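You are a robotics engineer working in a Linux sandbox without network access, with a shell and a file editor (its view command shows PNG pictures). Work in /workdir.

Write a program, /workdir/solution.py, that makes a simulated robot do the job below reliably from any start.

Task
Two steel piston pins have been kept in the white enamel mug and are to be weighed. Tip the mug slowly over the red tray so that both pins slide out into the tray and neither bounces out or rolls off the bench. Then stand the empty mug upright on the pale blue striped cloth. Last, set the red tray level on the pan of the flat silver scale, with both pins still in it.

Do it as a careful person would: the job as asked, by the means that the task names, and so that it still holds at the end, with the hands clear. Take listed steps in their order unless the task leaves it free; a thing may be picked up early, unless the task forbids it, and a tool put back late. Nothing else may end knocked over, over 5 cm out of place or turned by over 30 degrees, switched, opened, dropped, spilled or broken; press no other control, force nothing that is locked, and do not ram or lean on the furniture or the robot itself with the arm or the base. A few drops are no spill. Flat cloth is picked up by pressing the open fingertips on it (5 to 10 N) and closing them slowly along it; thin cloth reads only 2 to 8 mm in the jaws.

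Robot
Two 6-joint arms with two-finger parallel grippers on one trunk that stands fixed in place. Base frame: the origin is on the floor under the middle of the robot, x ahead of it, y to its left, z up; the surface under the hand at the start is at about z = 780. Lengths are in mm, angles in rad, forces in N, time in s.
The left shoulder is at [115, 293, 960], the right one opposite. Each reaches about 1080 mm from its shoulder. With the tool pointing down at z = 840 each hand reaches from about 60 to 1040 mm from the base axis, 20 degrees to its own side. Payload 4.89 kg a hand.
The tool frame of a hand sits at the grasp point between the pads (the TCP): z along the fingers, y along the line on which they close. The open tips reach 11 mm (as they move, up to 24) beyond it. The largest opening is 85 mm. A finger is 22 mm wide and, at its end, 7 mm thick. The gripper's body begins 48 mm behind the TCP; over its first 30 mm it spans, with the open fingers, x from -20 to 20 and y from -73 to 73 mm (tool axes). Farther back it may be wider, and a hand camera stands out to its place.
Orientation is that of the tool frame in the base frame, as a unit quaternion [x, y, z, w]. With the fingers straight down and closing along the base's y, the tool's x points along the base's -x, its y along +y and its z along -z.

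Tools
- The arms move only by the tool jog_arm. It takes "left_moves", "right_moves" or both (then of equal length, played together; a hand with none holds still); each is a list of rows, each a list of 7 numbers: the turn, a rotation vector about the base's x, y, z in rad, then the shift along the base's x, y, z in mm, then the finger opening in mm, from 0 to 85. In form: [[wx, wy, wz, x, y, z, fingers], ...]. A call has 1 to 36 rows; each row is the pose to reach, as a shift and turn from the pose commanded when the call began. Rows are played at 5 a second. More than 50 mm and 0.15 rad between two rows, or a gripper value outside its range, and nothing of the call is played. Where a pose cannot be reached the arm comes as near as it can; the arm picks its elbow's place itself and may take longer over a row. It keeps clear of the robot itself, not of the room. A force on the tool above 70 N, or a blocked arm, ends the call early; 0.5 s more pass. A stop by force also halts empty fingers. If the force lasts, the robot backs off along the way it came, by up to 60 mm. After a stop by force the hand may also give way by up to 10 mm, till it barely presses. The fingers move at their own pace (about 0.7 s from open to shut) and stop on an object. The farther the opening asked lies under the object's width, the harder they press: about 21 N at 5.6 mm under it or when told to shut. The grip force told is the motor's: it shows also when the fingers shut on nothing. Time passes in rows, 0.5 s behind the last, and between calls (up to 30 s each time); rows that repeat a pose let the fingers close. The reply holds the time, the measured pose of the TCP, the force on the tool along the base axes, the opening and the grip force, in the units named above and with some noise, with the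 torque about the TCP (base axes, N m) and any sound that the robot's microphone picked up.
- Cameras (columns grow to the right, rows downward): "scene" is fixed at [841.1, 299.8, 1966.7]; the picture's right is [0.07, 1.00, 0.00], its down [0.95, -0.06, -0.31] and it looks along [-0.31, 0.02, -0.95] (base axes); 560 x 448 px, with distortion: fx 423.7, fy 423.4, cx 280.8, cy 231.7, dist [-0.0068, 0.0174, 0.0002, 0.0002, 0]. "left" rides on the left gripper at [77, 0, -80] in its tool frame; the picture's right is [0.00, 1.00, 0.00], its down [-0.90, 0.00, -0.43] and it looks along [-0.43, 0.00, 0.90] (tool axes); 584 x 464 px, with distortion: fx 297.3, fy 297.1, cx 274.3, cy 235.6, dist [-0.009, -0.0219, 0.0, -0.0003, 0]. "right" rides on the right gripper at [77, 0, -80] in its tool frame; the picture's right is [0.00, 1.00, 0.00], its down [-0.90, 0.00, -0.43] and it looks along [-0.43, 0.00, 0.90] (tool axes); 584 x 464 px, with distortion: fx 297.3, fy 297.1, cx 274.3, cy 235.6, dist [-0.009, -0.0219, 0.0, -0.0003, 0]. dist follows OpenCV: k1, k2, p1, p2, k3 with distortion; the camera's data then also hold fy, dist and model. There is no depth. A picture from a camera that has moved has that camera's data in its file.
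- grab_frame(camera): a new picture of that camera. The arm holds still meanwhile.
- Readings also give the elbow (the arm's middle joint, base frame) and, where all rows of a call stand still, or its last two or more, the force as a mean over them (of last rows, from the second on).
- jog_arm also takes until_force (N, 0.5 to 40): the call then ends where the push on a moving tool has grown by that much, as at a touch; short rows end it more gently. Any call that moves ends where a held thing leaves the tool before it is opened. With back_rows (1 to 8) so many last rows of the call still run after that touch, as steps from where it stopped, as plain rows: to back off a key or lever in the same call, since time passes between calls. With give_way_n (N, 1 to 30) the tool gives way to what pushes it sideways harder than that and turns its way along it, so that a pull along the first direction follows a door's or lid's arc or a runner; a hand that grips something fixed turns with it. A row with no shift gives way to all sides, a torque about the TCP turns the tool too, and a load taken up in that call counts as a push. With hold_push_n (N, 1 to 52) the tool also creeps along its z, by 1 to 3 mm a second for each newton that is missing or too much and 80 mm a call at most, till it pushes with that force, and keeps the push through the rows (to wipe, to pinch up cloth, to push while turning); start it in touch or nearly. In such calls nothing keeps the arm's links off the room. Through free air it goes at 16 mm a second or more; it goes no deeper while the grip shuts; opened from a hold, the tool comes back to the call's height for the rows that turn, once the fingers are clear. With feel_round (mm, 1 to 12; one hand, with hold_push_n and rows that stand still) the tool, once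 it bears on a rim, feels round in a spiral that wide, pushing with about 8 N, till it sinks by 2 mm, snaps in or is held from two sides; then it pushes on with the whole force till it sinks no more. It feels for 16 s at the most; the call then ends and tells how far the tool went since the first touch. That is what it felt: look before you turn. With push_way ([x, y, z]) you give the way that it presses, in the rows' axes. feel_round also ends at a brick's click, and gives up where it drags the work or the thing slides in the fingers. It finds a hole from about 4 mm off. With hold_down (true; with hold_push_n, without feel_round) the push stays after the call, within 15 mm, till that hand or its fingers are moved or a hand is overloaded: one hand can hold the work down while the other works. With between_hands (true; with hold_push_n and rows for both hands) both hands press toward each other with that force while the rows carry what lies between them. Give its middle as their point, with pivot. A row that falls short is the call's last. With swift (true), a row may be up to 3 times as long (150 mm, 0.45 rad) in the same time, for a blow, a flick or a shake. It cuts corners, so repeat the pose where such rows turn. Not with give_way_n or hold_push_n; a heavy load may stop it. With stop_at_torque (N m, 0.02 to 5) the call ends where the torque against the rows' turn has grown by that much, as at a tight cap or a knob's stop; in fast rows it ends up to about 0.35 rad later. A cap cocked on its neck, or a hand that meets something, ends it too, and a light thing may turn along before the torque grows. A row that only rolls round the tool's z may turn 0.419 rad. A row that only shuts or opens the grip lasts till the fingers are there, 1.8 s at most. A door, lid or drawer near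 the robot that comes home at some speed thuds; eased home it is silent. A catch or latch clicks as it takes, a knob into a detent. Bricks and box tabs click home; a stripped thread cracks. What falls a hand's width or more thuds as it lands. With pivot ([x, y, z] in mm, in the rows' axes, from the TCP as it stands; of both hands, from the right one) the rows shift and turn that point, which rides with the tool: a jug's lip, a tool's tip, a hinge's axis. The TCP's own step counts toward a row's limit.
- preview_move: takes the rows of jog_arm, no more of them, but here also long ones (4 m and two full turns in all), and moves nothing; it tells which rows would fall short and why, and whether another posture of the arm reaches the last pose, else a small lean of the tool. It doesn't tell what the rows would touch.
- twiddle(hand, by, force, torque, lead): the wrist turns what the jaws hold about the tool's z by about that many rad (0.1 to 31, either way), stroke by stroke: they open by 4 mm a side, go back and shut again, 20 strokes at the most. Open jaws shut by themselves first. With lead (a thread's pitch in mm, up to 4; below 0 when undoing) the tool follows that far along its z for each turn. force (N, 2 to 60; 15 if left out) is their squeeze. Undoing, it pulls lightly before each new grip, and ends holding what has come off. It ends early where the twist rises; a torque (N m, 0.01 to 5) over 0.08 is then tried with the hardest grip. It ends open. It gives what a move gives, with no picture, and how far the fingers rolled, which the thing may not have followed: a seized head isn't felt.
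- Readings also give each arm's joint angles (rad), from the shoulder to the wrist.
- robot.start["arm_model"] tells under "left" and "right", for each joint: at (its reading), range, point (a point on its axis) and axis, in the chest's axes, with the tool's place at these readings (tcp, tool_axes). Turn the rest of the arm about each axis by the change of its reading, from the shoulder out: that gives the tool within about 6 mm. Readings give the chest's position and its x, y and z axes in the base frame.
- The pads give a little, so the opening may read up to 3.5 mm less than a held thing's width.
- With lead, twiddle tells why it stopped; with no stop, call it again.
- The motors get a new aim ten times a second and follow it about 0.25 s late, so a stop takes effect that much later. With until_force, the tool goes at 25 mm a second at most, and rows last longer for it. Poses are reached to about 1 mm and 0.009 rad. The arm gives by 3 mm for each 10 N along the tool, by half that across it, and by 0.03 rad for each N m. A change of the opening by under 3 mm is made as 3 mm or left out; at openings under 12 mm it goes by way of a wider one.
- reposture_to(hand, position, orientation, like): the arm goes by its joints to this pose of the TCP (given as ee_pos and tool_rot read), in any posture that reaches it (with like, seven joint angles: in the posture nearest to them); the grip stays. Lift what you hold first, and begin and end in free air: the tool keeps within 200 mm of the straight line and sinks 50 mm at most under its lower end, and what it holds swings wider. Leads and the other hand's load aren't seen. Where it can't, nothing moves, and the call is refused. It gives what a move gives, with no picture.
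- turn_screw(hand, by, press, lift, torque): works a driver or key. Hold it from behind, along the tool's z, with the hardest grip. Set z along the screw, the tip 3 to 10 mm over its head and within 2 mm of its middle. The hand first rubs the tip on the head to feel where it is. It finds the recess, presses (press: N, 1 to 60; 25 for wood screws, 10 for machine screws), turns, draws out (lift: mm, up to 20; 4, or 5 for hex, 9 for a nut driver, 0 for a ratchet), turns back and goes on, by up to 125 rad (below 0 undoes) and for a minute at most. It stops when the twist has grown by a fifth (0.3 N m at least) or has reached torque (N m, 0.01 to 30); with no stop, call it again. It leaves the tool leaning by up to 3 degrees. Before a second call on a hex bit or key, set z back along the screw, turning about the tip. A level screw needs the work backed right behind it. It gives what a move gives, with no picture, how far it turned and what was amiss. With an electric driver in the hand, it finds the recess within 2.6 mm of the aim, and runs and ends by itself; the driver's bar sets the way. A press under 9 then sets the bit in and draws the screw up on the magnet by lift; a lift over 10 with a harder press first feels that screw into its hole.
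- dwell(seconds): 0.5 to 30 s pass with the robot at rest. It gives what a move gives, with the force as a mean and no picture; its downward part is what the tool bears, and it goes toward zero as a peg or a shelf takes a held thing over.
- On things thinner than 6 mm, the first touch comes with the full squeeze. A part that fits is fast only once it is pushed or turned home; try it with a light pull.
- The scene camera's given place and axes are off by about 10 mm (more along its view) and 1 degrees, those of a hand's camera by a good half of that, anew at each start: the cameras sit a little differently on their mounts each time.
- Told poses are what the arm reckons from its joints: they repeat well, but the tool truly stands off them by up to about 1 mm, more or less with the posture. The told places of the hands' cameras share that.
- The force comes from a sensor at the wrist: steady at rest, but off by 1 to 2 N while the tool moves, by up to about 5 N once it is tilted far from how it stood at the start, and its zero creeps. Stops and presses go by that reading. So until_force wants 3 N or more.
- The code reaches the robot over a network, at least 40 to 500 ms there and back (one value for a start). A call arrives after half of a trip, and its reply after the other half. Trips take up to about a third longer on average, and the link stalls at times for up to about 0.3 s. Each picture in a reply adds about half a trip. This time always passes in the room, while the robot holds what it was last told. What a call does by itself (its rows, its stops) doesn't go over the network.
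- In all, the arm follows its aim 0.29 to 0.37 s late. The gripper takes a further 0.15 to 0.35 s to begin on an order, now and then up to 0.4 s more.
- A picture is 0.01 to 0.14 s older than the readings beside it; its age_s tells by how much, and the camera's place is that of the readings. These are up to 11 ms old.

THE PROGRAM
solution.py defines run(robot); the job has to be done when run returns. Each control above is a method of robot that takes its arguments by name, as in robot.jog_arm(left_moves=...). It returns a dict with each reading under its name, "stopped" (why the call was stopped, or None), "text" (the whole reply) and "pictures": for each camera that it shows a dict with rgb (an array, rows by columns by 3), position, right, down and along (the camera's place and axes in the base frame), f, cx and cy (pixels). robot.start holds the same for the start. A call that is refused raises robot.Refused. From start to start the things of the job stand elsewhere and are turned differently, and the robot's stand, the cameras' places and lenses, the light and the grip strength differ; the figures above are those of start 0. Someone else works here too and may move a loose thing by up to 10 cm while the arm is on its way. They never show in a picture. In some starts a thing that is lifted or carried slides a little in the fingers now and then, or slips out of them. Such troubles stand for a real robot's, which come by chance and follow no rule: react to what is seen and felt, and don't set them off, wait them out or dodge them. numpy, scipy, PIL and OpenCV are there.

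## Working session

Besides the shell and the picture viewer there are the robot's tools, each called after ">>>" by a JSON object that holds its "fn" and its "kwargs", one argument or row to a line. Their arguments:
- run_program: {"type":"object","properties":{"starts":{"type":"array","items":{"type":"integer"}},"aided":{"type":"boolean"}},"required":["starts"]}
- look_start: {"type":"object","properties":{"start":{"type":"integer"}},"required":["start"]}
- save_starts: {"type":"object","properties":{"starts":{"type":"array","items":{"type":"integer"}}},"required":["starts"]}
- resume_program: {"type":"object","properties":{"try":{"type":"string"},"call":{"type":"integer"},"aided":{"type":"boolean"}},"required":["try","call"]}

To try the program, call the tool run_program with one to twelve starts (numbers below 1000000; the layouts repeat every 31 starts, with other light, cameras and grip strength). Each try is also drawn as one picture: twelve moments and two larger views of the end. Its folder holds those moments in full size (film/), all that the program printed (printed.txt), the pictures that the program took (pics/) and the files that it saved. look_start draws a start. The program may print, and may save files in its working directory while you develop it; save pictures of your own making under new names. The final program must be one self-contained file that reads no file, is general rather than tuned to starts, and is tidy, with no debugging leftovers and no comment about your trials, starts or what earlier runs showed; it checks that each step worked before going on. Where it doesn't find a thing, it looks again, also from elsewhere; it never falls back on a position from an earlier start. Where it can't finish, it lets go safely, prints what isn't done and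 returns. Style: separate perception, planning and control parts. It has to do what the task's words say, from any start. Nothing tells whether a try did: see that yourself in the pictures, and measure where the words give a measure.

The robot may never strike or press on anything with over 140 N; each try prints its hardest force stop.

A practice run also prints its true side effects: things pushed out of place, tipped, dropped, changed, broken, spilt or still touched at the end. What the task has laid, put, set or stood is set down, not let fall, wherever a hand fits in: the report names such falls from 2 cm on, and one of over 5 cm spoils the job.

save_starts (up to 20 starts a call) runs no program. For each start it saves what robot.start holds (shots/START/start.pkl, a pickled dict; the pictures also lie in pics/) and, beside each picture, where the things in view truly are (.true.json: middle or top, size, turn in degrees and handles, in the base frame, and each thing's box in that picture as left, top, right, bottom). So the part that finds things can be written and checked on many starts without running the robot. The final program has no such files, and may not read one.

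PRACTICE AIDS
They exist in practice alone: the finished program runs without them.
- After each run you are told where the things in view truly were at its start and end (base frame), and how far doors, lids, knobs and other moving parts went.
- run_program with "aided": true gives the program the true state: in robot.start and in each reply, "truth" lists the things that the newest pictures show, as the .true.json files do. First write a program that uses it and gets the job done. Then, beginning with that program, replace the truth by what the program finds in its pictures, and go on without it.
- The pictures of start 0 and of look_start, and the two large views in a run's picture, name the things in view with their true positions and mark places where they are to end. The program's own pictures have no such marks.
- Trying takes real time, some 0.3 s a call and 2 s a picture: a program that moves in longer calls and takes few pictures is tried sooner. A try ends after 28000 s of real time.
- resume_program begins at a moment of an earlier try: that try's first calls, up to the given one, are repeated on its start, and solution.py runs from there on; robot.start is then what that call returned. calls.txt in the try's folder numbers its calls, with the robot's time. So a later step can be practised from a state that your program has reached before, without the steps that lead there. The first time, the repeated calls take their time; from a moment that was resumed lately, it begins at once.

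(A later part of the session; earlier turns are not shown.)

View /workdir/dev/ends_030.png

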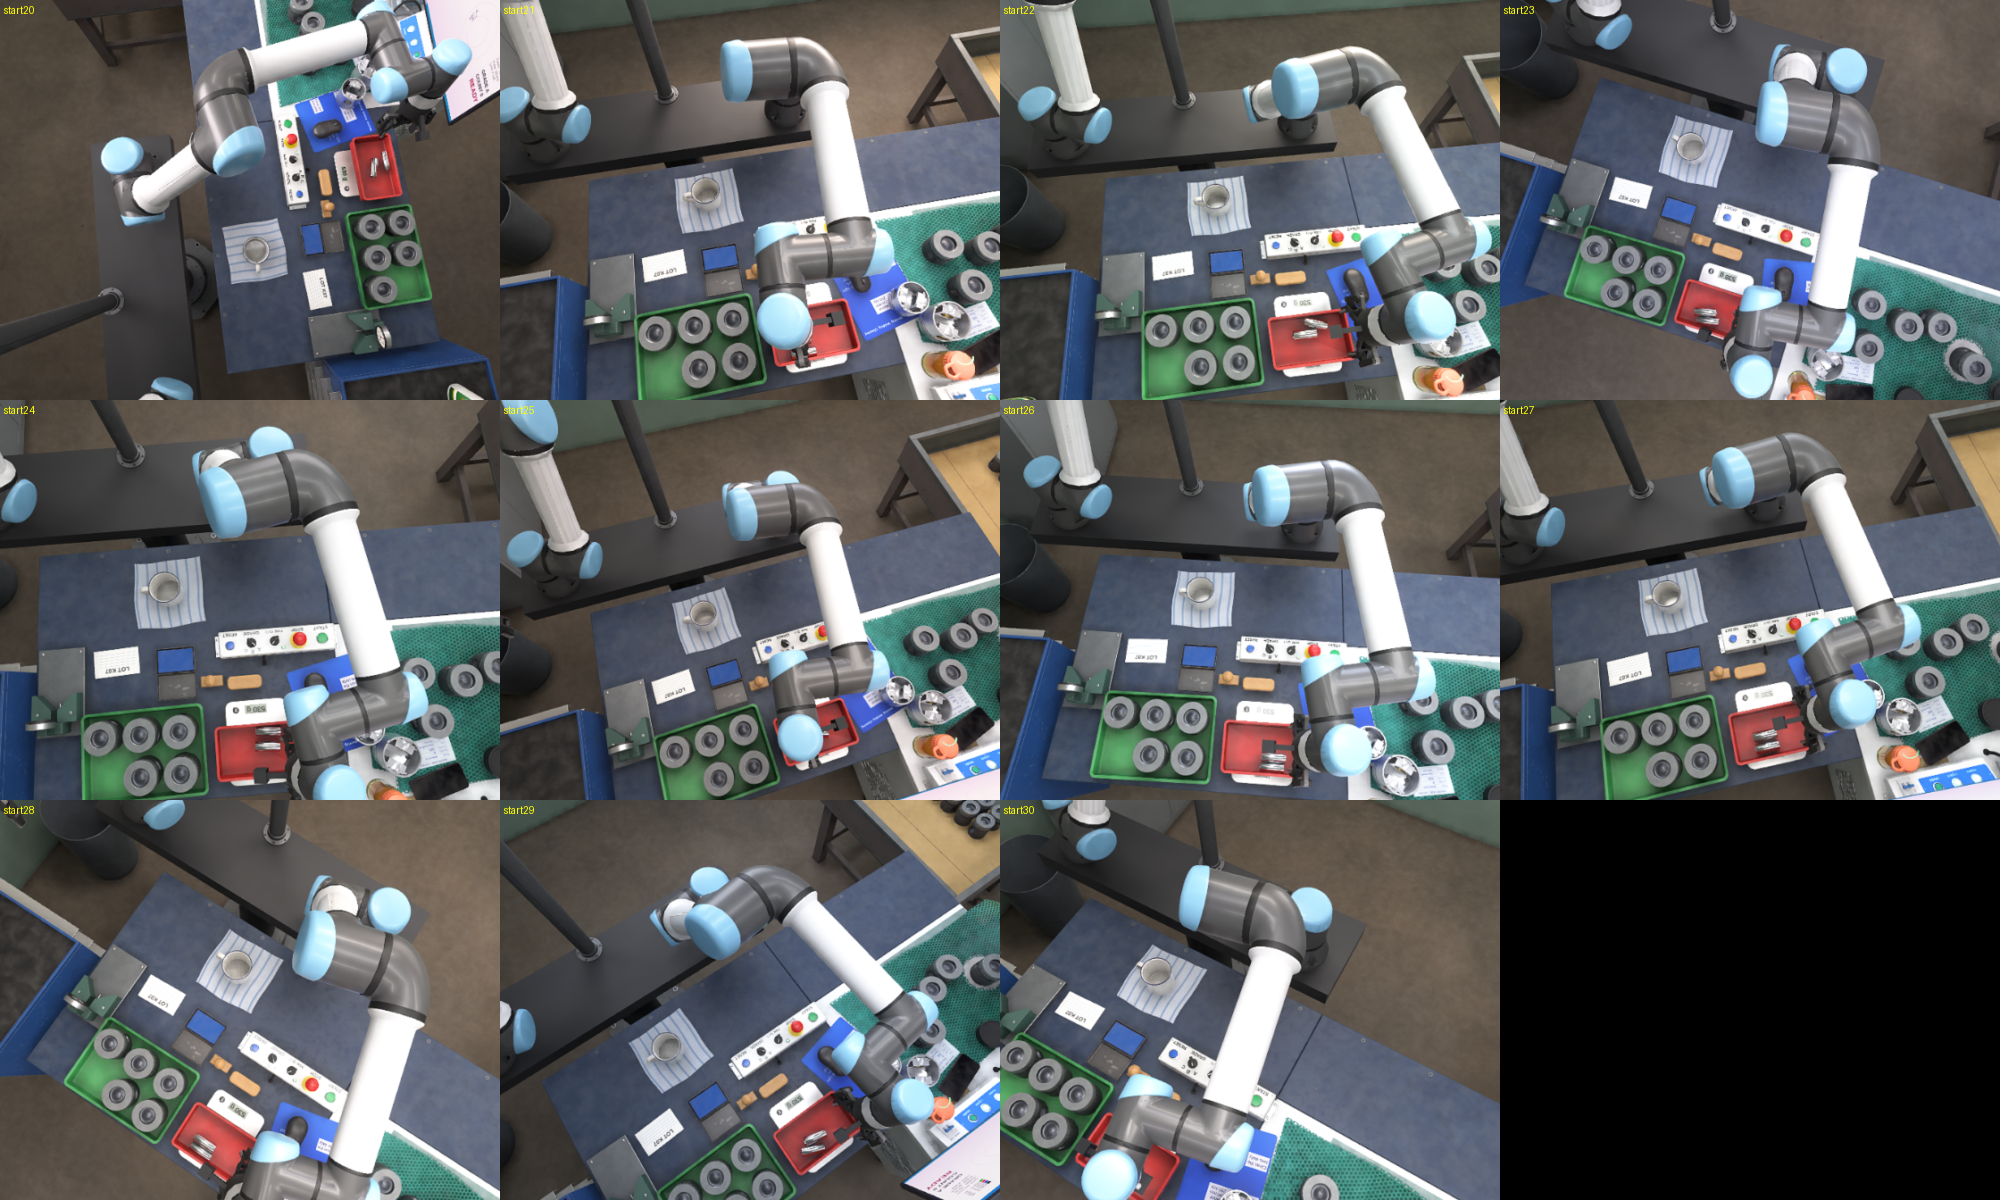

